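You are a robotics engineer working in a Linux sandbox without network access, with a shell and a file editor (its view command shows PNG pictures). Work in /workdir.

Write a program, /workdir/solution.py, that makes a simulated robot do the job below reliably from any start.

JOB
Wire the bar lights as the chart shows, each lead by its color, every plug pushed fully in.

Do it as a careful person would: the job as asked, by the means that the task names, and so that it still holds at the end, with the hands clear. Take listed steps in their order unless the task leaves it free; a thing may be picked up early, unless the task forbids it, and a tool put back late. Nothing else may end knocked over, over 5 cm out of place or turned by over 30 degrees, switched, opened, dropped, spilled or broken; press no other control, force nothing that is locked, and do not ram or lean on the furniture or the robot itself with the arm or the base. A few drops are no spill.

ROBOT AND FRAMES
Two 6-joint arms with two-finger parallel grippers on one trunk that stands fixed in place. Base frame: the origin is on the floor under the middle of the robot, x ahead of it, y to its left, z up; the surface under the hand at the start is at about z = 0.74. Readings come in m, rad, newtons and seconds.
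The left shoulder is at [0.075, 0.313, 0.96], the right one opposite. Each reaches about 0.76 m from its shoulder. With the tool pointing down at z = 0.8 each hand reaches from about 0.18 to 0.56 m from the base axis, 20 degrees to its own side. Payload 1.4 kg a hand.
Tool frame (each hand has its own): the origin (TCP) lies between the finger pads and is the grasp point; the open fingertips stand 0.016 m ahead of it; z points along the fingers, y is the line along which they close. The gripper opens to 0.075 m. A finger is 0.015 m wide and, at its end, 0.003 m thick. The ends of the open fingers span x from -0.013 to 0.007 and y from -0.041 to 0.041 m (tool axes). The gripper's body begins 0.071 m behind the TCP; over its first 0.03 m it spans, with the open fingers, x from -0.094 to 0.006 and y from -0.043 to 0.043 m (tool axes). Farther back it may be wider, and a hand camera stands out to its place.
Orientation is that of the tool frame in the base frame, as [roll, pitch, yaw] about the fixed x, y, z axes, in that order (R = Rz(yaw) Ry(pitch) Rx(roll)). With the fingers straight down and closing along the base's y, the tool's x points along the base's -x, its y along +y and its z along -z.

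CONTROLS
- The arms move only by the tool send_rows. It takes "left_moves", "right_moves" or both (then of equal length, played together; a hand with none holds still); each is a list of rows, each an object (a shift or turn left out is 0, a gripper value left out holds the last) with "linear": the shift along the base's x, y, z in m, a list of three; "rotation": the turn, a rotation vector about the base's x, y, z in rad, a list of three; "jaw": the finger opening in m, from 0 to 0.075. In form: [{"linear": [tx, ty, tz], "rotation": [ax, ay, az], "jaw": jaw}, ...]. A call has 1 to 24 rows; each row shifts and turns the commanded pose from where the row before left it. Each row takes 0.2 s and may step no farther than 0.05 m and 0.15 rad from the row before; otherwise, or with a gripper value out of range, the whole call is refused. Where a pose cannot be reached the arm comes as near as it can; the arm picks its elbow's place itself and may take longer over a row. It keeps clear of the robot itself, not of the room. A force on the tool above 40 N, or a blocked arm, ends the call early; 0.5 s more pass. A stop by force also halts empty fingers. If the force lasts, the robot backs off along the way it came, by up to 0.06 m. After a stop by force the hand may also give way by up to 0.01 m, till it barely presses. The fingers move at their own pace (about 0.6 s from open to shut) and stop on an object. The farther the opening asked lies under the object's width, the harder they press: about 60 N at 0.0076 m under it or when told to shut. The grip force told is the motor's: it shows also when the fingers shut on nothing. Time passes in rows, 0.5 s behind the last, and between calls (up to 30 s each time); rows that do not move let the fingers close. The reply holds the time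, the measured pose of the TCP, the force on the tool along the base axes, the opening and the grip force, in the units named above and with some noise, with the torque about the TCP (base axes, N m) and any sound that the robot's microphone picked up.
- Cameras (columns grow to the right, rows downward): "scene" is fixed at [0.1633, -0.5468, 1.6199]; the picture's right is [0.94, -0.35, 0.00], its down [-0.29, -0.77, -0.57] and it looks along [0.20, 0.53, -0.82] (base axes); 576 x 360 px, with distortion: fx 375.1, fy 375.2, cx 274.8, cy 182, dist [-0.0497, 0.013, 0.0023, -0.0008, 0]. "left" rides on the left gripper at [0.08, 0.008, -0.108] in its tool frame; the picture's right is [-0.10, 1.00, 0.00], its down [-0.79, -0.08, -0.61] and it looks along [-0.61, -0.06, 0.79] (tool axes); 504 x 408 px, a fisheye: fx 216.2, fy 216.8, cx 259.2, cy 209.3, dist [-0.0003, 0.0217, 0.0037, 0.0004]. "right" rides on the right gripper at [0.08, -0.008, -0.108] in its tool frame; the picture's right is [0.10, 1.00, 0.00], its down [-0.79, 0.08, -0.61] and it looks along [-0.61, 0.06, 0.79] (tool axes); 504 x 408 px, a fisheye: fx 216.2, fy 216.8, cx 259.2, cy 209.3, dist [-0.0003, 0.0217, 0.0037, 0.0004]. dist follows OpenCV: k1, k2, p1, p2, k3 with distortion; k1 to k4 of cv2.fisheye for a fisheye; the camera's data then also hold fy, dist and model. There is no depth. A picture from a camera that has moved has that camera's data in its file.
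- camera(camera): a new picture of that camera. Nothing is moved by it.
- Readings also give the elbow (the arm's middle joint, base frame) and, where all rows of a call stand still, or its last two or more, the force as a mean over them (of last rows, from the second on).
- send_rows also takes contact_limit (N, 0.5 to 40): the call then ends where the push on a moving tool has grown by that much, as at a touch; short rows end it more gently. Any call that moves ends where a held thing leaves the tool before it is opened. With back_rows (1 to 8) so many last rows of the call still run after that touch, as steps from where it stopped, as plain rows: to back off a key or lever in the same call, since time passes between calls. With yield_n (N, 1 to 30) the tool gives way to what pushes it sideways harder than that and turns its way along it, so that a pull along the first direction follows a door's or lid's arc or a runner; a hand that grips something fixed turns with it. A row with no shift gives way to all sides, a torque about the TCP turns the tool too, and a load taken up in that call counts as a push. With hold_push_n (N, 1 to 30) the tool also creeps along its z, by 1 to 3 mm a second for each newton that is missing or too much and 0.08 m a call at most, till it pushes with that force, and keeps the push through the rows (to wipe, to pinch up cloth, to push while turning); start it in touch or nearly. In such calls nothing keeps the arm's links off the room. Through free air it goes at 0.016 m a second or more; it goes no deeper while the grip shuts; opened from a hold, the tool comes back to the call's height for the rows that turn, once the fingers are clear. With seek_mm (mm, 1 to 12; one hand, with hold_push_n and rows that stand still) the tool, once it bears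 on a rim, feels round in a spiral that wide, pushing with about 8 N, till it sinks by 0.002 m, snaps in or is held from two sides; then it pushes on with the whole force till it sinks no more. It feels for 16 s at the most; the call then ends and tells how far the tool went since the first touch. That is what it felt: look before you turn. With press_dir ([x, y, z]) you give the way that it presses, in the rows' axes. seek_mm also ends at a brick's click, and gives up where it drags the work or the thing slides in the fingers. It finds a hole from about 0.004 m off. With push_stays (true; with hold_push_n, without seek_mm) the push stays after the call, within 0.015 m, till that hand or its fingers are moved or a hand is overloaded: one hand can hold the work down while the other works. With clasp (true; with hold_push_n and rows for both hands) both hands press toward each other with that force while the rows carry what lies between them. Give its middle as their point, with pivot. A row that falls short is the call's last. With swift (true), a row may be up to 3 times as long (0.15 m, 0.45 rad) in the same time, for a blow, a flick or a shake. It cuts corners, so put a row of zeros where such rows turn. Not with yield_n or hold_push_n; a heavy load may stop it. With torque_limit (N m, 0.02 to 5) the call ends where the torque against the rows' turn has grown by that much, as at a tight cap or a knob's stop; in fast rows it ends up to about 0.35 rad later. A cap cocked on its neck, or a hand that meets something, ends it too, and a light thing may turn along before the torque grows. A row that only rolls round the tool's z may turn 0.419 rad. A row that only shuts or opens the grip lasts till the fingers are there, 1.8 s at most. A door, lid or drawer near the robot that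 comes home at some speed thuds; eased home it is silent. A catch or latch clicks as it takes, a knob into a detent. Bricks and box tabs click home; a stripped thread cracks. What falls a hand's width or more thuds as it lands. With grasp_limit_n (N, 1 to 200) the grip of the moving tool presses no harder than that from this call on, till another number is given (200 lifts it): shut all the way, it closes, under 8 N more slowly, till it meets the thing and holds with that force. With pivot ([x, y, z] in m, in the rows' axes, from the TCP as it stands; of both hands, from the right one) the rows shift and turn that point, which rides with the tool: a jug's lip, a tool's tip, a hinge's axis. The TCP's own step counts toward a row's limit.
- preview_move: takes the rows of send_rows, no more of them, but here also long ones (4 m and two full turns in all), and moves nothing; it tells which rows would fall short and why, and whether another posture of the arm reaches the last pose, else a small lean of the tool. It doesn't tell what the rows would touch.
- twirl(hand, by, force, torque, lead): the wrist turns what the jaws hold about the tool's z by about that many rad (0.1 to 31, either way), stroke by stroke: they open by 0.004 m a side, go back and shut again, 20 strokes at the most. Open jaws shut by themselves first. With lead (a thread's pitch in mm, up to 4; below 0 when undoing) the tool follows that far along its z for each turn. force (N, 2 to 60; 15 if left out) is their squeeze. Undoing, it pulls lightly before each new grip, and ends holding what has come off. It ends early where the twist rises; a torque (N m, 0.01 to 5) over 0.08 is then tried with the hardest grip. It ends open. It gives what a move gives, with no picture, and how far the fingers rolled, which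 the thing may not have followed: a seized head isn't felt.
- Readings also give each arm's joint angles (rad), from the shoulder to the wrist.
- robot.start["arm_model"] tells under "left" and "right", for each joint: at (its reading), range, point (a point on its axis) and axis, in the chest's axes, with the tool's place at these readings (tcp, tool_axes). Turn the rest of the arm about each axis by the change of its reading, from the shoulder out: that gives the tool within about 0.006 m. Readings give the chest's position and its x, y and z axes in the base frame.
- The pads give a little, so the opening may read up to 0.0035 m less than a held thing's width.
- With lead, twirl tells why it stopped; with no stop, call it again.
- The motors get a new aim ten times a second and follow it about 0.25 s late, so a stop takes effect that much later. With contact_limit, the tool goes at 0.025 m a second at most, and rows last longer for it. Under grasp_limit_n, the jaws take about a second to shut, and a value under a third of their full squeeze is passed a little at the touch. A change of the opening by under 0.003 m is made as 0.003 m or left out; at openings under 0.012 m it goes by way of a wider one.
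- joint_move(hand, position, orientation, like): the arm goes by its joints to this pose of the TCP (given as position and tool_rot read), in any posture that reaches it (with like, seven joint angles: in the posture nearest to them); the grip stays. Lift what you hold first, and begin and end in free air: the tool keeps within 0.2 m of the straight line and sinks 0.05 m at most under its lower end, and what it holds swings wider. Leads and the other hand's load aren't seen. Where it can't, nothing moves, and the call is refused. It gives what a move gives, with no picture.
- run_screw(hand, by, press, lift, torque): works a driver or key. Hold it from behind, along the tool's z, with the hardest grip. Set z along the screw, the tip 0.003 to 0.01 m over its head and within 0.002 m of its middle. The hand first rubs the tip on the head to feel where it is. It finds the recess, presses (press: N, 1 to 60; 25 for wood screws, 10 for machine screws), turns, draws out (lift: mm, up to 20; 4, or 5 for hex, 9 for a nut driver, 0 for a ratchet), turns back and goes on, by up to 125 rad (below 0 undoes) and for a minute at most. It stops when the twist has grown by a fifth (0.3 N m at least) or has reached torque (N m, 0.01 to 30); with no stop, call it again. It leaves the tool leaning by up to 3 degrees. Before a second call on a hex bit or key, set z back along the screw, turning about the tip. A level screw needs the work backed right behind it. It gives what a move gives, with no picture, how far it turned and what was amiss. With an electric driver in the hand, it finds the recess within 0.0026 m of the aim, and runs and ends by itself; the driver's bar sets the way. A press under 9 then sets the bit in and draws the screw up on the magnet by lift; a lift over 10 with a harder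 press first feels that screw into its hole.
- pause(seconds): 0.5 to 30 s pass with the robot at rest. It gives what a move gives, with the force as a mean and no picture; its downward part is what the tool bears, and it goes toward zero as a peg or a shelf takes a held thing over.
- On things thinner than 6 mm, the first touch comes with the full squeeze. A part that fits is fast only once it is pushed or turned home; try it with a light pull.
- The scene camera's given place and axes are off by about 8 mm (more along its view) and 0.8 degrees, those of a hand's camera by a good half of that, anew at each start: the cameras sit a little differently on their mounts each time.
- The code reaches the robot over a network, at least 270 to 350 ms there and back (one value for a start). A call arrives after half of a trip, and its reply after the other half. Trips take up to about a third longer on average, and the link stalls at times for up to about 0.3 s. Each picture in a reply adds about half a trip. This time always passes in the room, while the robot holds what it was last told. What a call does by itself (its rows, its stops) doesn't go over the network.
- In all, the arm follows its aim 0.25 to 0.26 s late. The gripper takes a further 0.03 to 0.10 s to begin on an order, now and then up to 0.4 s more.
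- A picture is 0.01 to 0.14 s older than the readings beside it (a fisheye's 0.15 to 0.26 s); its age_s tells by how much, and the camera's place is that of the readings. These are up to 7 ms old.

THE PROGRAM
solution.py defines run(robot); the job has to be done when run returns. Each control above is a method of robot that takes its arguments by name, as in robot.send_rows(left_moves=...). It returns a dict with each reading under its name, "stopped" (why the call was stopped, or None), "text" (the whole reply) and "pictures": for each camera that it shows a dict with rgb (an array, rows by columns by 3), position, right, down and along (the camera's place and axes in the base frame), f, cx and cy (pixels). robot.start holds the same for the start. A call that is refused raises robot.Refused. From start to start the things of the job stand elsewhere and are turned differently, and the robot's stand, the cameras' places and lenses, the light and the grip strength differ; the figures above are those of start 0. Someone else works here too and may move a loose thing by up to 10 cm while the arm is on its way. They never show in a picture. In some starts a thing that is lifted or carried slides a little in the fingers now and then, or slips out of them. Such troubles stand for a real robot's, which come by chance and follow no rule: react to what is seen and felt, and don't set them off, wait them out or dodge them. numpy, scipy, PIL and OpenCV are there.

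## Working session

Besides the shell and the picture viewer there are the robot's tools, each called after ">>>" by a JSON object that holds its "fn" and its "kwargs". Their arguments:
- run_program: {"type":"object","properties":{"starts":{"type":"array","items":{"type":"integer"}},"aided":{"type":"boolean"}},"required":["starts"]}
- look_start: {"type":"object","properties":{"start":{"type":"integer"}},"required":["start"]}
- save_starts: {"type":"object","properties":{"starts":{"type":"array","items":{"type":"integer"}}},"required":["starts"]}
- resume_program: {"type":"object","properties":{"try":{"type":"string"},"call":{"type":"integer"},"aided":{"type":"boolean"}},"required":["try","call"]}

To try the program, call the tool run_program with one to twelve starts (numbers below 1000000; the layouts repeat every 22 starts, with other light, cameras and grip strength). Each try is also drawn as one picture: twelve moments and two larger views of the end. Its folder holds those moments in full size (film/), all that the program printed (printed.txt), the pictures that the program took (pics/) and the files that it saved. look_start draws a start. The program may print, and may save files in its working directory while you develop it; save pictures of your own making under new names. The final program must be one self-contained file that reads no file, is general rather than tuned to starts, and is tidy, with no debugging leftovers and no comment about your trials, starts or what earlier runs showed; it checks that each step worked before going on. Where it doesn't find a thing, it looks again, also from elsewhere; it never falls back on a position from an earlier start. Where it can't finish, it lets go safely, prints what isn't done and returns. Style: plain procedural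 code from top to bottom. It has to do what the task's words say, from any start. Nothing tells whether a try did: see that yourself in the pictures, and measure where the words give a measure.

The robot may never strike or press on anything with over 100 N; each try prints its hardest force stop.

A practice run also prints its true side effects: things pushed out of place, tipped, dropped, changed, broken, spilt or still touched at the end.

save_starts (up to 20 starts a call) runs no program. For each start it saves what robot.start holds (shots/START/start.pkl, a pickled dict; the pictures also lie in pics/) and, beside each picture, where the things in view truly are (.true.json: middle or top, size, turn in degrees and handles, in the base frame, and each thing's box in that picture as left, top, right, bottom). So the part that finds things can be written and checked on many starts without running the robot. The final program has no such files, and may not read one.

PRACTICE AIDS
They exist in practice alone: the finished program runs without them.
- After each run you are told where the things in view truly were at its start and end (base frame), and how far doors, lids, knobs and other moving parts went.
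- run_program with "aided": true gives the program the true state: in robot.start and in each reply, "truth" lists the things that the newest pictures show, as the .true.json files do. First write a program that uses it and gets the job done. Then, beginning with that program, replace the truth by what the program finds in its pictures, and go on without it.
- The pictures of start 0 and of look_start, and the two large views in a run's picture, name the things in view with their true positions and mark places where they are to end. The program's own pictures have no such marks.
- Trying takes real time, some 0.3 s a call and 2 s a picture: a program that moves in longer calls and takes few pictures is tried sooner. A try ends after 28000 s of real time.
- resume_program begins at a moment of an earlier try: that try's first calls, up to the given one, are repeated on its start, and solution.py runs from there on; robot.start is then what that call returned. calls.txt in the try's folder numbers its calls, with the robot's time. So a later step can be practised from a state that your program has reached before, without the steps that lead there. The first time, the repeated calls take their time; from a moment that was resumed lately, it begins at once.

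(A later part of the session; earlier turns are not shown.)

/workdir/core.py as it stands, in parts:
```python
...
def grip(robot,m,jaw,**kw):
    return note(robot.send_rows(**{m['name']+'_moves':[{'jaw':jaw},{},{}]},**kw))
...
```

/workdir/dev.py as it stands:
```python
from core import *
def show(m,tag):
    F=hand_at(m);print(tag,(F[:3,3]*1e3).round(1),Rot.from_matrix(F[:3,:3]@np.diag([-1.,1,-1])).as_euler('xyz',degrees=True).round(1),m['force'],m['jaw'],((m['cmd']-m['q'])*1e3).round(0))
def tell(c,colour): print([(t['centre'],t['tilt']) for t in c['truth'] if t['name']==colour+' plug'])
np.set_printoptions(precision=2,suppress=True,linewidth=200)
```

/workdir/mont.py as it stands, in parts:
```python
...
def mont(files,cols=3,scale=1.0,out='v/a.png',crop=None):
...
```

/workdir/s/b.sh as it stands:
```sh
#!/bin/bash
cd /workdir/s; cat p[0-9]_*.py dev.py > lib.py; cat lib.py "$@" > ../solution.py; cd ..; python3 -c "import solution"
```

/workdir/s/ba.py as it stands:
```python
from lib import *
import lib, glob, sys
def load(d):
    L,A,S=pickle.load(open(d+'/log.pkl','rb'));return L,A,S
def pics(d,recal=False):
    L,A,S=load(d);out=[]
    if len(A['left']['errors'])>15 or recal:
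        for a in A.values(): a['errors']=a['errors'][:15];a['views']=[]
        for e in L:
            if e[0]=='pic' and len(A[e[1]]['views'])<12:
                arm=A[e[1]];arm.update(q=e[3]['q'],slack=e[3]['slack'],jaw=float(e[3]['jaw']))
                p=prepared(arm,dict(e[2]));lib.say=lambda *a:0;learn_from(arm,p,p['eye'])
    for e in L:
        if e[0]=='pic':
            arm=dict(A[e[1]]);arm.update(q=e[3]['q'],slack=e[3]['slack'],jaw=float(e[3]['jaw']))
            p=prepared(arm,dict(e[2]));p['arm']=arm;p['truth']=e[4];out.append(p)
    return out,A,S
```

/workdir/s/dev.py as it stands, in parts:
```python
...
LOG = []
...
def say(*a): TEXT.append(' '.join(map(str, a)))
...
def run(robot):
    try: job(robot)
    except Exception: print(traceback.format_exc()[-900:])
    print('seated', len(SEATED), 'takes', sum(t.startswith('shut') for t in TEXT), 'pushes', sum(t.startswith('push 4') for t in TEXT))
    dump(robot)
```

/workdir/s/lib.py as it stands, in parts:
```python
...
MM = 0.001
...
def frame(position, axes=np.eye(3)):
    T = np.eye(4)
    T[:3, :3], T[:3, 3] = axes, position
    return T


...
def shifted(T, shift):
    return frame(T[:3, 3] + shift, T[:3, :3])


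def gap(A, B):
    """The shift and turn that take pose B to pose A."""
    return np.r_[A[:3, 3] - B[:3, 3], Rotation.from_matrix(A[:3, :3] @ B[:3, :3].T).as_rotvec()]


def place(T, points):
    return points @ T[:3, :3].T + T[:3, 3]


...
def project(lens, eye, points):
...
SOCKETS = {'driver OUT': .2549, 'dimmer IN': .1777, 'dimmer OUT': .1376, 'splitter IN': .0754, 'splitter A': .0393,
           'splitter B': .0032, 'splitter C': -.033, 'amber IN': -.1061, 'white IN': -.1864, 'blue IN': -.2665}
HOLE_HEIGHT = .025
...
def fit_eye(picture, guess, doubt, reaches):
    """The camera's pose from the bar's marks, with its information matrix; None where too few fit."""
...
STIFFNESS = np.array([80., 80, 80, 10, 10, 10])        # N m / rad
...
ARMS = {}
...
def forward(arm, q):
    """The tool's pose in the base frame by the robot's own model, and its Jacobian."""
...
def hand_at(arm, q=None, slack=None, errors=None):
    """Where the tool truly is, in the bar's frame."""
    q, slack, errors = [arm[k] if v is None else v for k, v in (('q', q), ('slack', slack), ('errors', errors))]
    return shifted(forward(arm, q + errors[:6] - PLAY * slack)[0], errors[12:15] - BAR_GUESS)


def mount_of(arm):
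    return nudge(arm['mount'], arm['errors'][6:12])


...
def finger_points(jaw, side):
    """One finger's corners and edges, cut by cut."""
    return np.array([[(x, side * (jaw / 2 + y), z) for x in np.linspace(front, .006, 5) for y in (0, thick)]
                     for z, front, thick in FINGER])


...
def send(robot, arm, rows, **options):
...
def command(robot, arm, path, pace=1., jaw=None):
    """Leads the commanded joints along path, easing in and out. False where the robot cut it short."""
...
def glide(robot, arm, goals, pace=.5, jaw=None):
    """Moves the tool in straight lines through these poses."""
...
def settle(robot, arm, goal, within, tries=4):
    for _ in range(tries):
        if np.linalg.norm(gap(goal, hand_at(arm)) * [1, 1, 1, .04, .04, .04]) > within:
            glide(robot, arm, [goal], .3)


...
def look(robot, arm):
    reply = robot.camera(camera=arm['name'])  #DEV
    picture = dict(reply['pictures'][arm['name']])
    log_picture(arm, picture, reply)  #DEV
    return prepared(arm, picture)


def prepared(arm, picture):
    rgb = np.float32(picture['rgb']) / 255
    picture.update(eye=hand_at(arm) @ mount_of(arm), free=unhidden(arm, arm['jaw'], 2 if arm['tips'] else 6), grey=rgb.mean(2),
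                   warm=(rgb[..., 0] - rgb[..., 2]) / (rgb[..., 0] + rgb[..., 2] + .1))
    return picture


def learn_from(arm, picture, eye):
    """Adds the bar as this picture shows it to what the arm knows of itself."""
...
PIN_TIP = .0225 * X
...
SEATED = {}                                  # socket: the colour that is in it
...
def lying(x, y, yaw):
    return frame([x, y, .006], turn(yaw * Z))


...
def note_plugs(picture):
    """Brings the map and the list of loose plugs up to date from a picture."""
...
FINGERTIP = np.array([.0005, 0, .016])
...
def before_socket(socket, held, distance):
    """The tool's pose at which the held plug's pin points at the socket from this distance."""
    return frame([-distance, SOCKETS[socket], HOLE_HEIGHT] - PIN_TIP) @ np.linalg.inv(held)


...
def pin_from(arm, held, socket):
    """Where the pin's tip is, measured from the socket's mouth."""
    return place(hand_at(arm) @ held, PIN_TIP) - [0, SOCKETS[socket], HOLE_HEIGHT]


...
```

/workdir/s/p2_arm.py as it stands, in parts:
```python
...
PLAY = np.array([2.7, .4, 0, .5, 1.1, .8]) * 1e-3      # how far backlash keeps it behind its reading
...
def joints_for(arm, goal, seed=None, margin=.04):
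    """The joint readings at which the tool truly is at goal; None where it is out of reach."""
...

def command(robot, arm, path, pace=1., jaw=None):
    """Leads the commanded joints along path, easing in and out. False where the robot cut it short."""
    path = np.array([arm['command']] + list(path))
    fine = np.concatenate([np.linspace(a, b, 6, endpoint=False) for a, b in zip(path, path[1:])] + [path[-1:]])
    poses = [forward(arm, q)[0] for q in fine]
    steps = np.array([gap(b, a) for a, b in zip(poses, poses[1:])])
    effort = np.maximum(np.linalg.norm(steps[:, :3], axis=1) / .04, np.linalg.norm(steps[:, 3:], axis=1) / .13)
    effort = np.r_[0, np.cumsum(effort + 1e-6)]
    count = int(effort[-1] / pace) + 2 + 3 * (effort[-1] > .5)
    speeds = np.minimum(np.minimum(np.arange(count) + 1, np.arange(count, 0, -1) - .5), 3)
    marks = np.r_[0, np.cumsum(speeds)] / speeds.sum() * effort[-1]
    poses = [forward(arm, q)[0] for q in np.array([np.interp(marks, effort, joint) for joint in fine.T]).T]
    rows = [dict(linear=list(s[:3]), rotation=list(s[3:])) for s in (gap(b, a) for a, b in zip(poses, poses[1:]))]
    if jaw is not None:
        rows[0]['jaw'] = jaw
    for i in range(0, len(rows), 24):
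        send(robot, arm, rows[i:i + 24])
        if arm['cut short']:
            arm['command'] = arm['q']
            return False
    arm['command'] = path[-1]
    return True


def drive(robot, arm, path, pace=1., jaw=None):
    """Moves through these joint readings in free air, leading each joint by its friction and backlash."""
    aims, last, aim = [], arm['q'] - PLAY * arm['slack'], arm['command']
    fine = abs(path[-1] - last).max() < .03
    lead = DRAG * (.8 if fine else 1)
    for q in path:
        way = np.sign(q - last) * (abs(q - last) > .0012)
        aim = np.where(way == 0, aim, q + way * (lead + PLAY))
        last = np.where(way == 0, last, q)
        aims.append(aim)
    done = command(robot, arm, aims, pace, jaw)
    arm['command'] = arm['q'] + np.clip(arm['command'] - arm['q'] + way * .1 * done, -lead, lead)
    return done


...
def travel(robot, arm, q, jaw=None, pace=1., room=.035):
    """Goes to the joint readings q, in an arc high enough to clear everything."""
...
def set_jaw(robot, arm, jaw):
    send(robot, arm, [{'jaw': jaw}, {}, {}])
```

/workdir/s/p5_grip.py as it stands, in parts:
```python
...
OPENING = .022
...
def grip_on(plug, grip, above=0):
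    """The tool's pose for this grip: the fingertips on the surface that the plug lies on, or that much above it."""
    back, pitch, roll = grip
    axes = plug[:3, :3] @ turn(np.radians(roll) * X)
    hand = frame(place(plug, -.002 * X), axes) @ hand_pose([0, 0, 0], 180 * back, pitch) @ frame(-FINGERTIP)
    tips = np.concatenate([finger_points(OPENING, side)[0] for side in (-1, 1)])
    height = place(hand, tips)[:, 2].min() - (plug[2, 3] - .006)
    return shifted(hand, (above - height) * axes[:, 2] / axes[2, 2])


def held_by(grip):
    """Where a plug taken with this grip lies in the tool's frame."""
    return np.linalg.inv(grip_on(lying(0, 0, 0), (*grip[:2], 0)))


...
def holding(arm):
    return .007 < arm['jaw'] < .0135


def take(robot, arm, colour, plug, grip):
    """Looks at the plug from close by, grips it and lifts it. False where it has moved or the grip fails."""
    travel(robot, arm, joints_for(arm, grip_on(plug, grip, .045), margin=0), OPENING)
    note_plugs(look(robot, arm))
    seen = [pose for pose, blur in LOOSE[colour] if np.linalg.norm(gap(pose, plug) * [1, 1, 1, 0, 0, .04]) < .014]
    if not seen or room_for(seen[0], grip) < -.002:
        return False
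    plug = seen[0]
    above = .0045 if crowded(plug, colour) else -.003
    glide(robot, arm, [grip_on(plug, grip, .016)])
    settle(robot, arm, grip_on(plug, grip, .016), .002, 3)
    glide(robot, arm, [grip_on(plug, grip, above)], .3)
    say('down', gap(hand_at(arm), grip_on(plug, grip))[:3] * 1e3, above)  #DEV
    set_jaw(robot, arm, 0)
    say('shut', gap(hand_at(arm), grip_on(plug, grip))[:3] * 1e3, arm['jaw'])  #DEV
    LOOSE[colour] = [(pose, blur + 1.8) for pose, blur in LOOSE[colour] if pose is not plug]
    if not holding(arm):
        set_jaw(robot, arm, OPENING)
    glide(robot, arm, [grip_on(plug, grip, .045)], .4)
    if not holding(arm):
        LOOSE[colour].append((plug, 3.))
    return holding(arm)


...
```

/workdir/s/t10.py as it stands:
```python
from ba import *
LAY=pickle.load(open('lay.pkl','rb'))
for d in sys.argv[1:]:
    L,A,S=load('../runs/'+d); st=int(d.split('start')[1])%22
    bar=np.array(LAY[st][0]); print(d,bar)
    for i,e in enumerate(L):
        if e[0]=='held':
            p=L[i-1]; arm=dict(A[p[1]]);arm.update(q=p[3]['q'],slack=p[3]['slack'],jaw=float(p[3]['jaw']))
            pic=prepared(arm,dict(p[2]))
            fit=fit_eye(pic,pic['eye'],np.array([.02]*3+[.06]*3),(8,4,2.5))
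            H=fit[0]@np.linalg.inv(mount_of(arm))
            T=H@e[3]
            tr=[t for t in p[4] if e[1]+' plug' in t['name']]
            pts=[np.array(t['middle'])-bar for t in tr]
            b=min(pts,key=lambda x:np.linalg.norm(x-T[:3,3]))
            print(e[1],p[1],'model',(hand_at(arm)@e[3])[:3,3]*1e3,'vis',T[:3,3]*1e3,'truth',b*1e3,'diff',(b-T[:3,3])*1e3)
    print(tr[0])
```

```bash
cd /workdir/s; sed -i "s/t\['middle'\]/t['centre']/; s/print(tr\[0\])/pass/" t10.py; sed -i "s/'diff',(b-T\[:3,3\])\*1e3)/'diff',(b-T[:3,3])*1e3,[(t['yaw'],t['tilt']) for t,x in zip(tr,pts) if x is b],np.degrees(np.arcsin(T[2,0])).round(1))/" t10.py; python3 t10.py 022_start0 022_start1; python3 - <<'E'
from ba import *
L,A,S=load('../runs/022_start0')
for e in L:
  if e[0]=='move' and 140<e[2]['time']<200:
    arm=dict(A[e[1]]);arm.update(e[3]);H=hand_at(arm)
    print(e[2]['time'],place(H,FINGERTIP)*1e3,e[2]['left_contact_force'],round(e[2]['left_grip_width']*1e3,1),(e[3]['command']-e[3]['q'])*1e3)
E
```

```text
022_start0 [0.5 0.1 0.7]
yellow left model [-47.  137.   23.8] vis [-46.3 137.7  23.6] truth [-48. 138.  30.] diff [-1.7  0.3  6.4] [(35.0, 91)] 0.3
yellow left model [-27.3 136.3  29.6] vis [-27.3 136.   29.5] truth [-29. 136.  36.] diff [-1.7  0.   6.5] [(0.0, 95)] 4.1
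yellow left model [-27.5 136.4  29.6] vis [-27.3 136.2  29.7] truth [-29. 137.  36.] diff [-1.7  0.8  6.3] [(0.0, 95)] 4.0
yellow left model [-27.8 136.   29.1] vis [-27.6 135.7  29.1] truth [-30. 136.  36.] diff [-2.4  0.3  6.9] [(-6.0, 95)] 4.4
022_start1 [ 0.5 -0.   0.7]
yellow right model [-43.5 138.5  28.1] vis [-43.4 139.1  28.3] truth [-50. 140.  35.] diff [-6.6  0.9  6.7] [(5.0, 93)] 0.7
yellow right model [-34.4 139.7  21.8] vis [-34.3 140.   20.2] truth [-41. 141.  27.] diff [-6.7  1.   6.8] [(0.0, 95)] 3.1
yellow right model [-33.7 139.1  23. ] vis [-33.4 139.2  21.8] truth [-40. 140.  28.] diff [-6.6  0.8  6.2] [(0.0, 95)] 3.1
yellow right model [-33.8 140.7  23.5] vis [-33.6 141.   22.5] truth [-40. 142.  29.] diff [-6.4  1.   6.5] [(1.0, 96)] 3.3
140.7 [-60.  212.5  14.4] [-0.5, -0.2, 10.5] 22.0 [  1.9 -22.   -7.7  22.2  -2.5  -2.1]
142.4 [-66.9 213.4  14.4] [-0.7, 0.2, 10.7] 0.0 [  0.5  12.6   9.2 -38.9  -7.4   3.3]
144.0 [-64.6 212.9   3.8] [0.5, -0.7, 1.6] 22.0 [ -1.5 -16.6   7.8  -2.2 -12.7  -1.6]
146.3 [-72.  215.   33.4] [0.3, -0.4, -2.0] 22.0 [   6.5   62.    15.7 -109.6  -12.     2.9]
150.8 [-56.1 221.9  76.1] [-2.7, -0.8, -0.7] 0.0 [ 213.7 -170.7  444.7 -276.1  521.4 1436.9]
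155.8 [-76.6 -44.6  56. ] [0.7, 0.4, -0.5] 0.0 [ -565.8   139.7  -321.5   415.5   101.1 -1627.3]
160.0 [-68.1 212.4  48.2] [1.5, -0.3, -1.1] 22.0 [ 349.2   54.3 -119.4 -160.3 -632.8  182.3]
163.1 [-67.2 214.   18.1] [0.1, -0.5, 0.9] 22.0 [ -2.7 -90.6 -13.1 101.5  -1.5 -17.7]
164.6 [-68.2 214.4   2.8] [-0.5, -0.2, 3.7] 22.0 [ -1.8 -19.4  -8.9  44.5   7.2   9.7]
166.2 [-71.9 214.8   2.4] [-2.2, -1.6, 7.7] 11.0 [ -1.8  16.1   2.5 -16.4   9.8   0.1]
168.7 [-67.5 215.1  44.5] [-0.2, 0.0, -1.7] 11.0 [  -6.2  117.2   37.3 -138.4    4.7   -5.8]
174.0 [-53.2 138.4  69.1] [1.8, -0.3, -0.3] 11.0 [ -88.1  263.2 -370.5  723.2  388.3 1583.6]
176.2 [-49.2 137.1  26.6] [-1.6, -0.3, 2.6] 11.0 [   9.9 -154.7  -12.8  146.5    0.4    9.9]
179.2 [-28.4 137.2  26.3] [-1.9, 0.8, 0.6] 11.0 [  8.8 -38.5  98.5 -45.1  -9.6   4.8]
180.5 [-29.8 137.4  26.1] [2.3, -0.3, -2.7] 11.0 [ -2.3  17.2  -9.7   5.5  -6.  -12.8]
181.8 [-27.8 137.9  29.1] [1.3, -0.6, -0.8] 11.0 [ 0.7 -4.4  6.   9.3 -2.7  4.1]
183.2 [-27.5 137.5  28.9] [0.0, 0.8, 0.2] 11.0 [ -7.7 -12.6   5.1  -2.9  -3.4  -0.4]
184.5 [-23.3 136.5  28.3] [-2.7, 1.2, 0.4] 11.0 [  7.   -4.3  31.  -18.9  -6.3  -0.4]
188.2 [-21.9 136.9  28.3] [-7.7, 0.8, 0.8] 11.0 [-0.6  8.8 -0.5  5.2  6.3 -2.4]
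191.1 [-20.1 137.1  28.7] [-10.5, 0.0, 0.5] 11.0 [ -3.3  -2.5 -18.9 -87.6  20.1  -2.6]
193.6 [-19.3 137.1  28.5] [-14.9, 0.8, 0.2] 11.0 [  -8.4  -15.7  -47.2 -201.7   37.5   -3.4]
196.5 [-35.4 140.2  23.2] [-1.6, 0.1, 0.1] 11.0 [ -13.2  -20.7  -66.4 -338.    58.4   -1.1]
198.6 [-29.5 136.3  32.2] [2.1, -0.3, -1.5] 11.0 [ -16.9   54.1 -103.   165.9  -26.1  -19.4]
```

```bash
cd /workdir/s; python3 - <<'E'
import re
s=open('p5_grip.py').read()
s=s.replace("    return np.linalg.inv(grip_on(lying(0, 0, 0), (*grip[:2], 0)))","    return np.linalg.inv(grip_on(lying(0, 0, 0), (*grip[:2], 0))) @ lying(0, 0, 0)")
open('p5_grip.py','w').write(s)
E
./b.sh; grep -h errors ../runs/022_start*/say.txt; cat > t11.py <<'E'
from ba import *
sys.path.append('..'); from mont import mont
LAY=pickle.load(open('lay.pkl','rb'))
ims=[]
for d in sys.argv[1:]:
    L,A,S=load('../runs/'+d); st=int(d.split('start')[1])%22
    bar=np.array(LAY[st][0])
    for arm in A.values():
        print(arm['name'],[ (project(arm['lens'],mount_of(arm),p)-uv).round(2).tolist() for p,uv in arm['tips']], arm['errors'][6:12]*1e3, arm['mount'][:3,3]*1e3)
    n=0
    for i,e in enumerate(L):
        if e[0]=='held' and n<2:
            n+=1
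            p=L[i-1]; arm=dict(A[p[1]]);arm.update(q=p[3]['q'],slack=p[3]['slack'],jaw=float(p[3]['jaw']))
            pic=prepared(arm,dict(p[2]))
            fit=fit_eye(pic,pic['eye'],np.array([.02]*3+[.06]*3),(8,4,2.5))
            held=held_by((0,30,0))
            K=8;u0,v0=215,150
            im=cv2.resize(pic['rgb'][v0:v0+100,u0:u0+85,::-1],None,fx=K,fy=K,interpolation=cv2.INTER_CUBIC).copy()
            def dots(uv,c):
                for u,v in uv: cv2.circle(im,(int((u-u0+.5)*K),int((v-v0+.5)*K)),2,c,-1)
            box=np.array(list(product((-.0125,.0125),(-.006,.006),(-.006,.006)))+[PIN_TIP])
            dots(project(pic,mount_of(arm),place(held,box)),(255,0,255))
            for side in (-1,1): dots(project(pic,mount_of(arm),finger_points(.012,side)[:4,-2:].reshape(-1,3)),(0,255,0))
            tr=[t for t in p[4] if e[1]+' plug' in t['name']]
            b=min([np.array(t['centre'])-bar for t in tr],key=lambda x:-x[2])
            T=fit[0]@np.linalg.inv(mount_of(arm))@held; T[:3,3]=b+[.0005,0,0]
            dots(project(pic,fit[0],place(T,box)),(255,255,0))
            ims.append(im)
mont(ims,4,1,'../v/a.png')
E
python3 t11.py 022_start0 022_start1
```

```text
errors [-11.4  21.2  -8.5 -87.8 -46.1  37.8  -0.7  -2.5 -10.5  -0.3  -5.4  -1.1  15.4 -74.8   8.6]
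errors [ -1.5  10.5  -1.8  16.6  -6.4 -54.6  10.   -3.4  -6.1  -2.   -2.9   4.5  41.5 -79.7   4.3]
errors [  3.3  19.8   6.  -48.7  17.8   0.5  -0.3   0.4  -2.7   1.6  -1.9   0.4  28.9  18.5  10.1]
errors [ -9.2  22.5   1.6  11.7 -24.8 -75.8   1.3   2.    0.4  -5.1   2.4  -1.5  43.2  20.1   7.8]
left [[-0.37, -1.09], [0.22, -1.0]] [ -0.8  -2.5 -10.4  -0.7  -5.3  -0.5] [  80.6    7.6 -107.3]
right [[0.1, -1.26], [0.21, -0.74]] [10.  -3.4 -6.1 -2.  -2.9  4.5] [  80.2   -7.7 -108. ]
left [[-0.11, -0.96], [0.06, -0.57]] [-0.3  0.4 -2.7  1.6 -1.9  0.4] [  79.5    8.6 -107.6]
right [[-0.03, -0.88], [-0.27, 0.27]] [ 1.6  2.   0.6 -4.9  1.2 -2.9] [  79.8   -7.2 -108.1]
```

View /workdir/v/a.png

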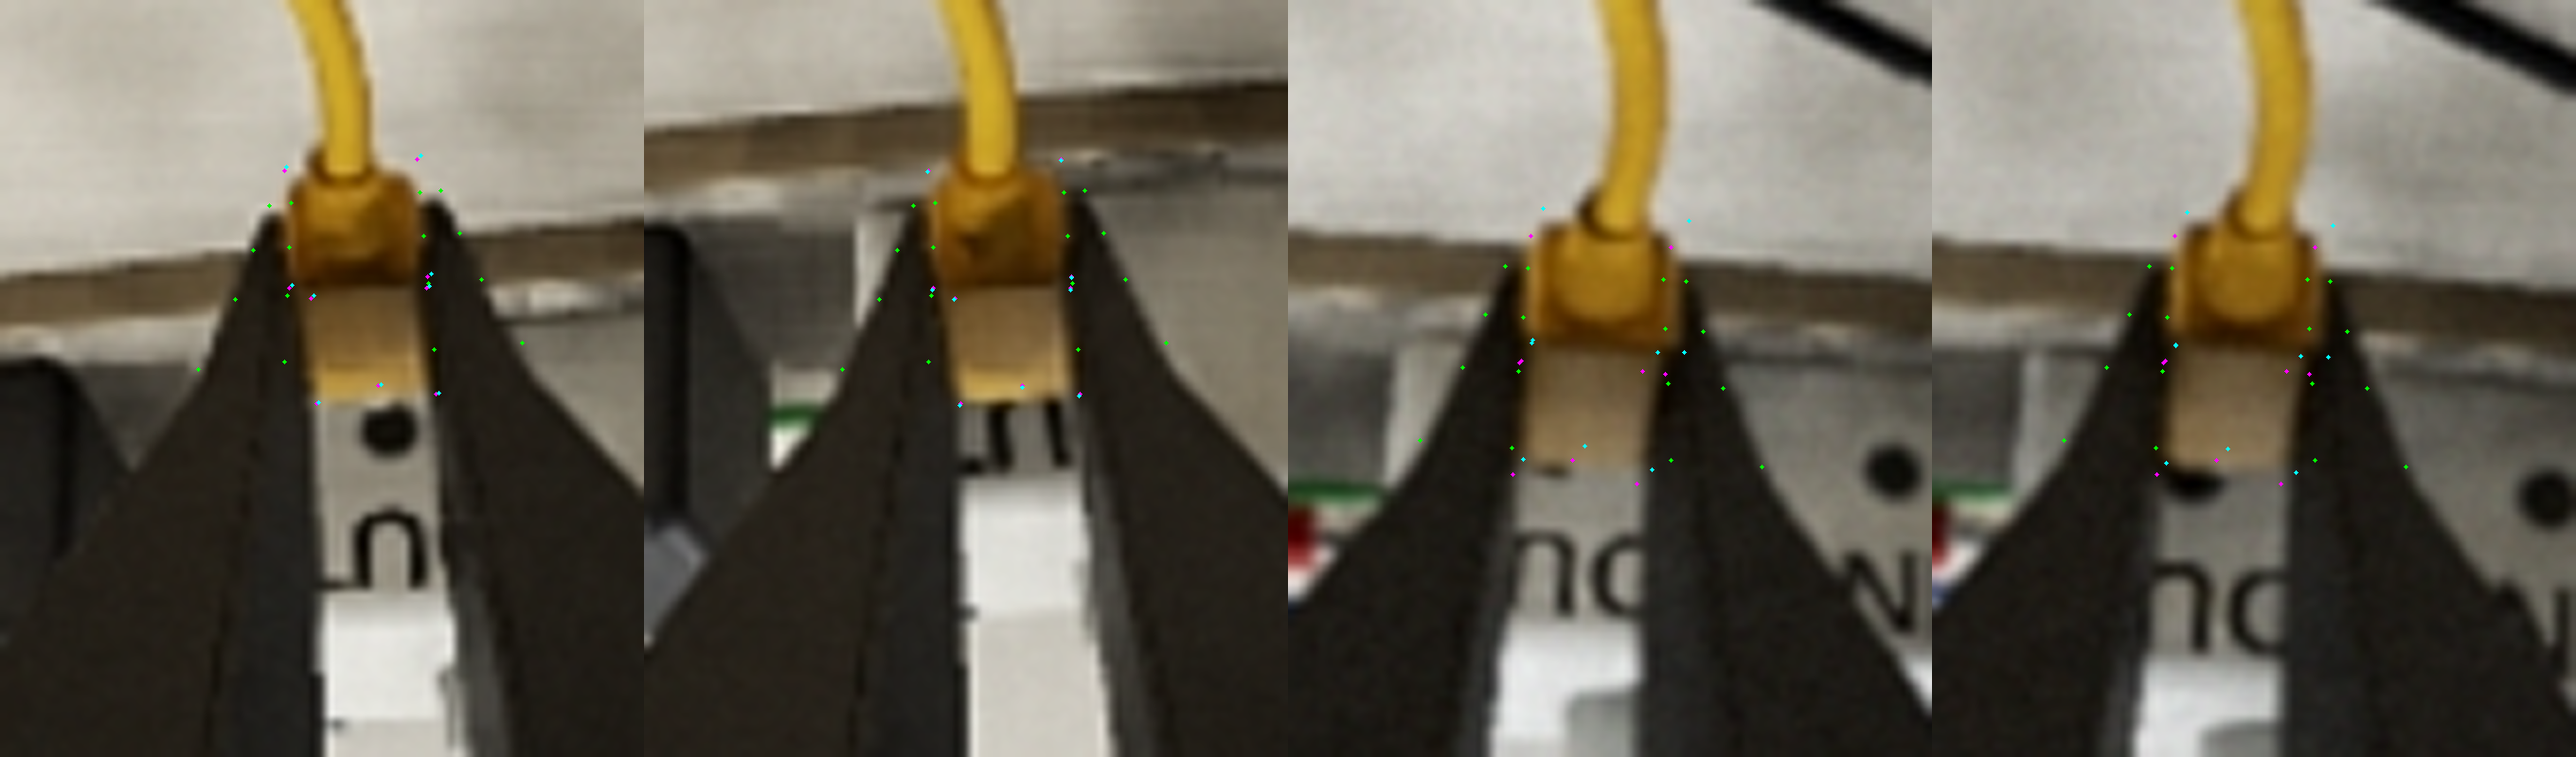

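```bash
cd /workdir/s; cat >> dev.py <<'E'
def restore(d, n):
    """State as at picture number n of try d."""
    L, A, S = pickle.load(open('/workdir/runs/%s/log.pkl' % d, 'rb'))
    ARMS.update(A)
    k = [i for i, e in enumerate(L) if e[0] == 'pic'][n]
    for e in L[:k + 1]:
        if e[0] in ('pic', 'move'): ARMS[e[1]].update(e[3], jaw=float(e[3]['jaw']), parked=e[1] != L[k][1])
    for a in ARMS.values(): a['parked'] = a['name'] != L[k][1]
    SEATED.update(L[k][5])
    return ARMS[L[k][1]]
E
cat > e7.py <<'E'
def job(robot):
    arm = restore('022_start0', 30); socket = 'dimmer OUT'
    held = held_by((0, 30, 0)); up = .008 * Z
    def rep(tag, r=None):
        say(tag, pin_from(arm, held, socket) * 1e3, arm['force'], gap(hand_at(arm), hand)[3:] * 57)
    def prep():
        glide(robot, arm, [shifted(before_socket(socket, held, .015), up)], .3)
        settle(robot, arm, shifted(before_socket(socket, held, .004), up), .0012, 3)
        glide(robot, arm, [shifted(before_socket(socket, held, -.002), up)], .3)
        hand = hand_at(arm); lever = place(hand @ held, PIN_TIP) - hand[:3, 3]
        return arm['command'], hand, forward(arm, arm['q'])[1].T @ np.r_[X, np.cross(lever, X)] / STIFFNESS
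    def still(): send(robot, arm, [{}] * 4)
    # A: plain
    rest, hand, lead = prep(); say('lead', lead * 1e3, gap(forward(arm, rest + 10 * lead)[0], forward(arm, rest)[0]) * 1e3)
    for f in (4, 8, 10, 11, 12, 13, 14, 15, 16, 18):
        ok = command(robot, arm, [rest + f * lead], .3); rep('A %d' % f)
        if not ok: break
    still(); rep('after')
    # B: rotation first, then hold_push alone
    rest, hand, lead = prep()
    command(robot, arm, [rest + 8 * lead], .3); rep('B 8')
    step = gap(forward(arm, rest + 20 * lead)[0], forward(arm, arm['command'])[0]); way = step[:3] / np.linalg.norm(step[:3])
    send(robot, arm, [{'rotation': list(step[3:] / 16)}] * 16 + [{}] * 8, hold_push_n=20 * way[0], press_dir=list(way)); rep('B 20')
    still(); rep('after'); still(); rep('after')
    arm['command'] = arm['q']
E
./b.sh e7.py
```

```text
(no output)
```

>>> {"fn": "resume_program", "kwargs": {"try": "022_start0", "call": 76, "aided": true}}

```text
start 0: the program ran to its end; ended at 213 s after 18 calls; force stops 0; side effects: ul yellow lead a is still touched; picture: runs/023_start0/film.png
truly, at the start (base frame, m): black lead middle [0.344, 0.192, 0.743]; black plug middle [0.345, 0.384, 0.746], turned -31.0 degrees; black plug middle [0.343, 0.001, 0.746], turned -9.0 degrees; yellow lead middle [0.41, 0.105, 0.743]; yellow plug middle [0.4, 0.296, 0.746], turned -36.0 degrees; yellow plug middle [0.421, -0.087, 0.746], turned -55.0 degrees; green lead middle [0.568, 0.192, 0.744]; green plug middle [0.572, 0.383, 0.746], turned -104.0 degrees; green plug middle [0.592, 0.002, 0.746], turned -80.0 degrees; red lead middle [0.577, 0.119, 0.743]; red plug middle [0.581, 0.308, 0.746], turned -172.0 degrees; red plug middle [0.544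, -0.069, 0.746], turned 7.0 degrees; blue lead middle [0.618, 0.089, 0.743]; blue plug middle [0.619, 0.28, 0.746], turned 13.0 degrees; blue plug middle [0.618, -0.103, 0.746], turned 11.0 degrees; brown mailer left front ear middle [0.327, -0.493, 0.741], turned to -0.0 degrees (shut 90.0, open 0.0)
truly, at the end (base frame, m): black lead middle [0.344, 0.192, 0.743]; black plug middle [0.345, 0.384, 0.746], turned 1.0 degrees; black plug middle [0.343, 0.001, 0.746], turned 21.0 degrees; yellow lead middle [0.371, 0.088, 0.747]; yellow plug middle [0.442, 0.219, 0.769], turned -4.0 degrees; yellow plug middle [0.418, -0.088, 0.746], turned -164.0 degrees; green lead middle [0.568, 0.192, 0.744]; green plug middle [0.572, 0.383, 0.746], turned -104.0 degrees; green plug middle [0.592, 0.002, 0.746], turned -80.0 degrees; red lead middle [0.577, 0.119, 0.743]; red plug middle [0.581, 0.308, 0.746], turned -172.0 degrees; red plug middle [0.544, -0.069, 0.746], turned 7.0 degrees; blue lead middle [0.618, 0.089, 0.743]; blue plug middle [0.619, 0.28, 0.746], turned 13.0 degrees; blue plug middle [0.618, -0.103, 0.746], turned 11.0 degrees; red breaker middle [0.46, 0.48, 0.774], turned -90.0 degrees
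truly, parts that move: brown mailer left front ear turns from 90 (shut) to 0 (open) degrees: -0 at the start, -0 to -0 on the way, -0 at the end
seated 0 takes 0 pushes 0
```

```bash
cd /workdir; cat runs/023_start0/say.txt; cd s; python3 - <<'E'
from ba import *
L,A,S=load('../runs/023_start0')
a=A['left'];print(a['points'],a['home'][:3,3],a['range'])
for e in L:
    print(e[2]['time'],np.array(e[2]['left_joint angles']).round(3).tolist(),e[2]['left_contact_force'],e[2]['left_moment'])
E
```

```text
lead [ -1.   -2.4  -5.2 -23.8   3.6  -0. ] [  77.3   -9.2   46.3  -47.2 -311.4   28.6]
A 4 [2.5 0.8 7.2] [-5.9 -0.1  0.7] [ 0.1  0.3 -0.1]
A 8 [3.9 1.1 7.9] [-8.7  0.8 -0.3] [ 0.1  0.1 -0. ]
A 10 [4.4 1.2 7.9] [-10.7   0.1   0.7] [ 0.1 -0.1  0. ]
A 11 [4.8 1.1 8. ] [-14.6   0.8   0.8] [ 0.1 -0.1 -0. ]
  ! 191.7 stopped in row 2 (left hand): the arm was blocked; the commanded pose is now the measured one []
A 12 [-6.8  2.6  3.1] [-0.6  0.   0.1] [ 0.3  2.4 -0.3]
after [-1.2  1.   5.6] [ 0.2 -1.1  0.2] [ 0.   1.2 -0.4]
B 8 [3.6 1.2 8.6] [-9.4  0.3  0.5] [-0.  -0.4  0.2]
  ! 209.4 stopped in row 24 (left hand): the arm was blocked; the commanded pose is now the measured one []
B 20 [-10.8   5.2  -1.4] [-1.7 -0.8  0.9] [-0.1 -1.9  0.2]
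after [0.5 2.3 4.9] [0.  0.  0.5] [-0.8 -4.7  0.2]
after [0.5 2.3 4.9] [-0.8  0.3  1.1] [-0.8 -4.7  0.2][[0.1 0.3 0.9]
 [0.1 0.3 1. ]
 [0.1 0.3 1.2]
 [0.3 0.5 1.2]
 [0.3 0.5 1.1]
 [0.3 0.5 1.1]] [0.2 0.5 1. ] [[-2.6 -1.5  0.  -1.5  0.  -2.1]
 [ 3.   2.1  3.1  1.5  3.1  2.1]]
178.3 [0.267, 0.459, 0.0, 2.185, 0.065, 1.745, 0.182] [-2.8, -0.3, 1.3] [-0.06, -0.03, -0.04]
179.6 [0.26, 0.482, 0.0, 2.147, 0.08, 1.74, 0.18] [-3.1, 1.2, 0.9] [0.01, -0.04, 0.02]
180.8 [0.258, 0.482, 0.0, 2.145, 0.08, 1.74, 0.178] [-2.7, -0.1, 0.0] [0.01, -0.07, 0.04]
182.1 [0.255, 0.496, 0.0, 2.117, 0.094, 1.74, 0.176] [-5.3, 1.2, 1.1] [0.07, -0.1, 0.02]
184.6 [0.253, 0.503, 0.0, 2.105, 0.105, 1.738, 0.173] [-5.9, -0.1, 0.7] [0.05, 0.02, 0.04]
187.1 [0.251, 0.504, 0.0, 2.103, 0.101, 1.738, 0.171] [-8.7, 0.8, -0.3] [0.0, 0.09, 0.04]
188.5 [0.251, 0.504, 0.0, 2.103, 0.099, 1.74, 0.171] [-10.7, 0.1, 0.7] [-0.01, 0.1, 0.0]
189.8 [0.251, 0.504, 0.0, 2.101, 0.099, 1.738, 0.171] [-14.6, 0.8, 0.8] [0.01, 0.0, 0.03]
191.7 [0.251, 0.503, 0.0, 2.105, 0.143, 1.731, 0.169] [-0.6, 0.0, 0.1] [0.0, 0.12, -0.01]
193.3 [0.251, 0.503, 0.0, 2.105, 0.119, 1.731, 0.168] [0.2, -1.1, 0.2] [-0.02, 0.11, -0.01]
195.4 [0.271, 0.463, 0.0, 2.187, 0.014, 1.756, 0.187] [3.7, 0.6, -1.6] [-0.02, 0.08, -0.08]
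197.6 [0.258, 0.482, 0.0, 2.147, 0.08, 1.742, 0.18] [-1.7, 0.9, 0.9] [-0.02, -0.07, 0.01]
198.9 [0.258, 0.482, 0.0, 2.143, 0.086, 1.74, 0.18] [-1.7, 0.0, 0.3] [0.04, -0.1, 0.05]
200.2 [0.251, 0.497, 0.0, 2.115, 0.098, 1.735, 0.171] [-2.8, 0.1, 0.5] [0.04, -0.08, 0.03]
203.3 [0.25, 0.499, 0.0, 2.11, 0.094, 1.738, 0.173] [-9.4, 0.3, 0.5] [0.04, 0.07, 0.04]
209.4 [0.257, 0.482, 0.0, 2.22, -0.026, 1.744, 0.171] [-1.7, -0.8, 0.9] [0.01, 0.06, -0.02]
211.1 [0.257, 0.482, 0.0, 2.22, -0.077, 1.745, 0.171] [0.0, 0.0, 0.5] [0.0, 0.05, -0.03]
212.8 [0.257, 0.482, 0.0, 2.22, -0.077, 1.745, 0.171] [-0.8, 0.3, 1.1] [0.0, 0.07, -0.04]
```

```bash
cd /workdir/s; cat > e7.py <<'E'
def job(robot):
    arm = restore('022_start0', 30); socket = 'dimmer OUT'
    held = shifted(held_by((0, 30, 0)), [0, 0, 0]) @ frame(-.0017 * X); up = .008 * Z
    def rep(tag, r=None):
        say(tag, pin_from(arm, held, socket) * 1e3, arm['force'], gap(hand_at(arm), hand)[3:] * 57)
    def prep(up):
        arm['command'] = arm['q']
        glide(robot, arm, [shifted(before_socket(socket, held, .015), up)], .3)
        settle(robot, arm, shifted(before_socket(socket, held, .004), up), .0012, 3)
        glide(robot, arm, [shifted(before_socket(socket, held, -.002), up)], .3)
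        hand = hand_at(arm); lever = place(hand @ held, PIN_TIP) - hand[:3, 3]
        return arm['command'], hand, forward(arm, arm['q'])[1].T @ np.r_[X, np.cross(lever, X)] / STIFFNESS
    def rows_for(forces):
        poses = [forward(arm, rest + f * lead)[0] for f in forces]
        return [dict(linear=list(s[:3]), rotation=list(s[3:])) for s in (gap(b, a) for a, b in zip(poses, poses[1:]))]
    profile = np.r_[np.linspace(6, 20, 15), 20, 20, 20, 20, 17, 14, 11, 8, 6, 6]
    for tag, options in (('plain', {}), ('yield', dict(yield_n=30)), ('hold', dict(hold_push_n=12, press_dir=[1, 0, 0])), ('limit', dict(contact_limit=40))):
        rest, hand, lead = prep(up)
        command(robot, arm, [rest + 6 * lead], .3); rep(tag + ' 6')
        r = send(robot, arm, rows_for(profile), **options); rep(tag + ' done')
        if not arm['cut short']:
            send(robot, arm, [{}] * 3); rep(tag + ' still')
            command(robot, arm, [rest], .3); rep(tag + ' eased')
E
./b.sh e7.py
```

```text
(no output)
```

>>> {"fn": "resume_program", "kwargs": {"try": "022_start0", "call": 76, "aided": true}}

```text
start 0: the program ran to its end; ended at 252 s after 28 calls; force stops 0; side effects: ul yellow lead a is still touched; picture: runs/024_start0/film.png
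truly, at the start (base frame, m): black lead middle [0.344, 0.192, 0.743]; black plug middle [0.345, 0.384, 0.746], turned -31.0 degrees; black plug middle [0.343, 0.001, 0.746], turned -9.0 degrees; yellow lead middle [0.41, 0.105, 0.743]; yellow plug middle [0.4, 0.296, 0.746], turned -36.0 degrees; yellow plug middle [0.421, -0.087, 0.746], turned -55.0 degrees; green lead middle [0.568, 0.192, 0.744]; green plug middle [0.572, 0.383, 0.746], turned -104.0 degrees; green plug middle [0.592, 0.002, 0.746], turned -80.0 degrees; red lead middle [0.577, 0.119, 0.743]; red plug middle [0.581, 0.308, 0.746], turned -172.0 degrees; red plug middle [0.544, -0.069, 0.746], turned 7.0 degrees; blue lead middle [0.618, 0.089, 0.743]; blue plug middle [0.619, 0.28, 0.746], turned 13.0 degrees; blue plug middle [0.618, -0.103, 0.746], turned 11.0 degrees; brown mailer left front ear middle [0.327, -0.493, 0.741], turned to -0.0 degrees (shut 90.0, open 0.0)
truly, at the end (base frame, m): black lead middle [0.344, 0.192, 0.743]; black plug middle [0.345, 0.384, 0.746], turned -6.0 degrees; black plug middle [0.343, 0.001, 0.746], turned 5.0 degrees; yellow lead middle [0.371, 0.088, 0.75]; yellow plug middle [0.442, 0.218, 0.771], turned 132.0 degrees; yellow plug middle [0.418, -0.088, 0.746], turned -163.0 degrees; green lead middle [0.568, 0.192, 0.744]; green plug middle [0.572, 0.383, 0.746], turned -104.0 degrees; green plug middle [0.592, 0.002, 0.746], turned -80.0 degrees; red lead middle [0.577, 0.119, 0.743]; red plug middle [0.581, 0.308, 0.746], turned -172.0 degrees; red plug middle [0.544, -0.069, 0.746], turned 7.0 degrees; blue lead middle [0.618, 0.089, 0.743]; blue plug middle [0.619, 0.28, 0.746], turned 13.0 degrees; blue plug middle [0.618, -0.103, 0.746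], turned 11.0 degrees; red breaker middle [0.46, 0.48, 0.774], turned -90.0 degrees
truly, parts that move: brown mailer left front ear turns from 90 (shut) to 0 (open) degrees: -0 at the start, -0 to -0 on the way, -0 at the end
seated 0 takes 0 pushes 0
```

```bash
cd /workdir; cat runs/024_start0/say.txt
```

```text
plain 6 [1.4 0.1 8.2] [-9.  -0.2 -0.3] [-0.  -0.3  0.2]
plain done [1.7 0.5 7.7] [-11.7  -0.2   2.5] [ 0.1 -0.1  0.1]
plain still [1.6 0.5 7.8] [-9.1 -0.8  1.6] [ 0.1 -0.2  0.1]
plain eased [-0.3  0.4  7.2] [-3.   0.2  0.1] [0.1 0.3 0.1]
yield 6 [1.6 1.6 7. ] [-7.6  0.1  0.3] [-0.1 -0.2 -0.1]
yield done [1.6 1.5 6.9] [-7.3  0.8  1.1] [-0.1 -0.2 -0.3]
yield still [1.7 1.5 6.8] [-7.3 -0.6  0.6] [-0.1 -0.2 -0.3]
yield eased [-0.2  2.   6.2] [-0.5  0.1  0.9] [-0.1  0.3 -0.3]
hold 6 [1.6 0.8 5.9] [-8.2  0.1  0.6] [ 0.  -0.2  0. ]
hold done [2.1 1.  4.7] [-15.4   0.8   5.1] [ 0.3  2.2 -0.4]
hold still [1.9 1.2 4. ] [-12.7   0.3   4. ] [ 0.3  2.2 -0.4]
hold eased [ 1.7  0.4 -0.6] [-0.8 -0.1  0.9] [-0.   2.5 -0.6]
limit 6 [1.8 0.7 6.9] [-4.9 -0.7 -0.1] [-0.1 -0.2  0.1]
limit done [1.7 0.6 6.4] [-9.2  0.9  1.5] [-0.1 -0.  -0.3]
limit still [1.7 0.6 6.4] [-8.2  0.9  0.7] [-0.1 -0.  -0.3]
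limit eased [-0.7  0.3  5.4] [-3.3  0.1  0.8] [-0.3  0.5 -0.3]
```

```bash
cd /workdir/s; python3 - <<'E'
from ba import *
L,A,S=load('../runs/022_start0')
prev=None
for e in L:
  if e[0]=='move':
    if 126<e[2]['time']<170 and e[1]=='left':
      arm=dict(A[e[1]]);arm.update(e[3]);H=hand_at(arm)
      print(e[2]['time'],place(H,FINGERTIP)*1e3,e[2]['left_contact_force'],round(e[2]['left_grip_width']*1e3,1),'dq',(e[3]['q']-prev[3]['q'])*1e3,'cmd0-q0',(e[3]['command']-prev[3]['q'])*1e3)
    prev=e
print(forward(arm,arm['q'])[1][:3]*1e3)
E
```

```text
126.9 [ -8.6 158.5 117.6] [-6.7, 3.2, 0.4] 0.0 dq [ 947.4  912.4 -674.6   73.4  307.2 -300.6] cmd0-q0 [  5.3 -19.1   1.8   5.8  -0.6   2.1]
133.7 [-60.5 214.   46.5] [3.0, -0.8, -0.4] 22.0 dq [-128.5 -222.9  667.6 -367.3  332.3 2451. ] cmd0-q0 [ 3.  15.  -7.5  9.   7.  -5. ]
136.9 [-67.2 215.9  18.1] [0.0, 0.2, 1.7] 22.0 dq [  -4.9   32.1   82.1 -133.9   -7.1  -25.1] cmd0-q0 [ -3.  -15.    7.5  -9.    7.    5. ]
138.4 [-64.4 214.1  18.6] [-0.9, 0.2, -1.6] 22.0 dq [ 7.5 -0.4 -3.8 -5.6 -2.6 -3.5] cmd0-q0 [-3.  15.   7.5 -9.  -7.  -5. ]
140.7 [-60.  212.5  14.4] [-0.5, -0.2, 10.5] 22.0 dq [  0.5  10.    1.7 -29.4  -3.1   0.6] cmd0-q0 [  2.4 -12.   -6.   -7.2  -5.6  -1.5]
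142.4 [-66.9 213.4  14.4] [-0.7, 0.2, 10.7] 0.0 dq [ 1.3  2.4 -1.7 29.9  0.4  1.7] cmd0-q0 [ 1.9 15.   7.5 -9.  -7.   5. ]
144.0 [-64.6 212.9   3.8] [0.5, -0.7, 1.6] 22.0 dq [  2.   29.3   1.4 -36.7   5.3   4.8] cmd0-q0 [  0.5  12.6   9.2 -38.9  -7.4   3.3]
146.3 [-72.  215.   33.4] [0.3, -0.4, -2.0] 22.0 dq [ -8.  -78.6  -7.8 107.4  -0.7  -4.5] cmd0-q0 [ -1.5 -16.6   7.8  -2.2 -12.7  -1.6]
150.8 [-56.1 221.9  76.1] [-2.7, -0.8, -0.7] 0.0 dq [ -216.7   155.7  -452.2   285.1  -528.4 -1441.9] cmd0-q0 [ -3.  -15.   -7.5   9.   -7.   -5. ]
155.8 [-76.6 -44.6  56. ] [0.7, 0.4, -0.5] 0.0 dq [ 562.8 -124.7  314.  -406.5 -108.1 1622.3] cmd0-q0 [-3.  15.  -7.5  9.  -7.  -5. ]
160.0 [-68.1 212.4  48.2] [1.5, -0.3, -1.1] 22.0 dq [-346.2  -69.3  126.9  151.3  625.8 -177.3] cmd0-q0 [  3.  -15.    7.5  -9.   -7.    5. ]
163.1 [-67.2 214.   18.1] [0.1, -0.5, 0.9] 22.0 dq [ -0.3  75.6  20.6 -92.5   8.5  12.7] cmd0-q0 [ -3.  -15.    7.5   9.    7.   -5. ]
164.6 [-68.2 214.4   2.8] [-0.5, -0.2, 3.7] 22.0 dq [ -0.9  34.4  16.4 -53.5  -0.2  -4.7] cmd0-q0 [-2.7 15.   7.5 -9.   7.   5. ]
166.2 [-71.9 214.8   2.4] [-2.2, -1.6, 7.7] 11.0 dq [ 0.  -1.1  5.   7.4 -2.8 -5.1] cmd0-q0 [-1.8 15.   7.5 -9.   7.  -5. ]
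168.7 [-67.5 215.1  44.5] [-0.2, 0.0, -1.7] 11.0 dq [   4.4 -101.   -34.8  122.     5.1    5.9] cmd0-q0 [ -1.8  16.1   2.5 -16.4   9.8   0.1]
[[ -11.3 -157.  -374.1 -230.8   40.5   43.8]
 [-336.9   29.9   71.3   44.   158.9   -0.6]
 [  -0.  -313.1 -168.7   37.    51.1   -3.6]]
```

```bash
cd /workdir/s; python3 - <<'E'
s=open('p2_arm.py').read()
old=s[s.index("    for q in path:\n        way = np.sign"):s.index("    done = command(robot, arm, aims")]
new='''    for q in path:
        way = np.sign(q - last) * (abs(q - last) > .0012)
        aims += [np.where(way == 0, aim, end + way * (lead + PLAY)) for end in (last, q)]
        aim, last = aims[-1], np.where(way == 0, last, q)
'''
s=s.replace(old,new)
old=s[s.index("    poses = [forward(arm, q)[0] for q in np.array([np.interp"):s.index("    if jaw is not None:\n        rows[0]")]
new='''    rows = rows_through(arm, np.array([np.interp(marks, effort, joint) for joint in fine.T]).T)
'''
s=s.replace(old,new)
s=s.replace('''def command(robot, arm, path''','''def rows_through(arm, path):
    poses = [forward(arm, q)[0] for q in path]
    return [dict(linear=list(s[:3]), rotation=list(s[3:])) for s in (gap(b, a) for a, b in zip(poses, poses[1:]))]


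def command(robot, arm, path''')
open('p2_arm.py','w').write(s)
s=open('p5_grip.py').read()
s=s.replace("frame(place(plug, -.002 * X), axes)","frame(place(plug, -.004 * X), axes)").replace("grip_on(plug, grip, .016)","grip_on(plug, grip, .018)")
open('p5_grip.py','w').write(s)
E
cat > p6_insert.py <<'E'
# ---------------------------------------------------------------- plugging in

TOUCH = 5                      # N
PIN_LENGTH = .01


def pin_from(arm, held, socket):
    """Where the pin's tip is, measured from the socket's mouth."""
    return place(hand_at(arm) @ held, PIN_TIP) - [0, SOCKETS[socket], HOLE_HEIGHT]


def push(robot, arm, held, forces):
    """Presses the pin ahead with these forces, one a row. The soft joints are led by the torque each has to bear."""
    hand = hand_at(arm)
    lever = place(hand @ held, PIN_TIP) - hand[:3, 3]
    lead = forward(arm, arm['q'])[1].T @ np.r_[X, np.cross(lever, X)] / STIFFNESS
    path = [arm['command'] + (force - forces[0]) * lead for force in forces]
    send(robot, arm, rows_through(arm, path))
    arm['command'] = arm['q'] if arm['cut short'] else path[-1]


def touch(robot, arm, held, socket, aside, start):
    """Brings the pin lightly against the socket, or beside it, and tells how deep it got."""
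    ready = shifted(before_socket(socket, held, start), aside)
    glide(robot, arm, [ready], .3)
    settle(robot, arm, ready, .001 if start < .005 else .003, 3)
    aimed = pin_from(arm, held, socket)  #DEV
    glide(robot, arm, [shifted(ready, (start + .003) * X)], .3)
    met = pin_from(arm, held, socket)  #DEV
    push(robot, arm, held, np.linspace(0, TOUCH, 9))
    say('touch', aside * 1e3, aimed * 1e3, met * 1e3, pin_from(arm, held, socket) * 1e3, arm['force'])  #DEV
    return pin_from(arm, held, socket)[0]


def back_off(robot, arm, held, distance):
    push(robot, arm, held, np.linspace(TOUCH, 0, 5))
    glide(robot, arm, [shifted(hand_at(arm), -distance * X)], .3)


def plug_in(robot, arm, colour, socket, held):
    travel(robot, arm, joints_for(arm, shifted(before_socket(socket, held, .03), .04 * Z), margin=0), pace=.7)
    for attempt in range(2):
        glide(robot, arm, [before_socket(socket, held, .02)])
        picture = look(robot, arm)
        LOG.append(('held', colour, socket, held))  #DEV
        learn_from(arm, picture, picture['eye'])
        if not holding(arm):
            return False
        held = held @ frame(-touch(robot, arm, held, socket, .009 * Z, .01) * X)
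        for y, z in ((0, 0), (0, 2.5), (0, -2.5), (2.5, 0), (-2.5, 0)):
            back_off(robot, arm, held, .005)
            if touch(robot, arm, held, socket, np.array([0, y, z]) * MM, .004) > .0018:
                break
        else:
            back_off(robot, arm, held, .005)
            continue
        arm['snapped'] = False
        for force in (18, 24):
            if not arm['snapped']:
                push(robot, arm, held, np.r_[np.linspace(TOUCH, force, 13), [force] * 3, np.linspace(force, TOUCH, 8), TOUCH])
                say('push', force, pin_from(arm, held, socket) * 1e3, arm['force'], gap(hand_at(arm), before_socket(socket, held, 0))[3:] * 57)  #DEV
        if arm['snapped']:
            push(robot, arm, held, np.linspace(TOUCH, 1, 5))
            say('eased', pin_from(arm, held, socket) * 1e3, arm['force'])  #DEV
            arm['command'] = arm['command']
            set_jaw(robot, arm, OPENING)
            say('open', pin_from(arm, held, socket) * 1e3)  #DEV
            glide(robot, arm, [shifted(hand_at(arm), [-.012, 0, .05])], .4)
            SEATED[socket] = colour
            note_plugs(look(robot, arm))
            return True
        back_off(robot, arm, held, .012)
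    glide(robot, arm, [before_socket(socket, held, .03)])
    return False


E
sed -i "s/t.startswith('push 4')/t.startswith('touch')/" dev.py; ./b.sh
```

```text
(no output)
```

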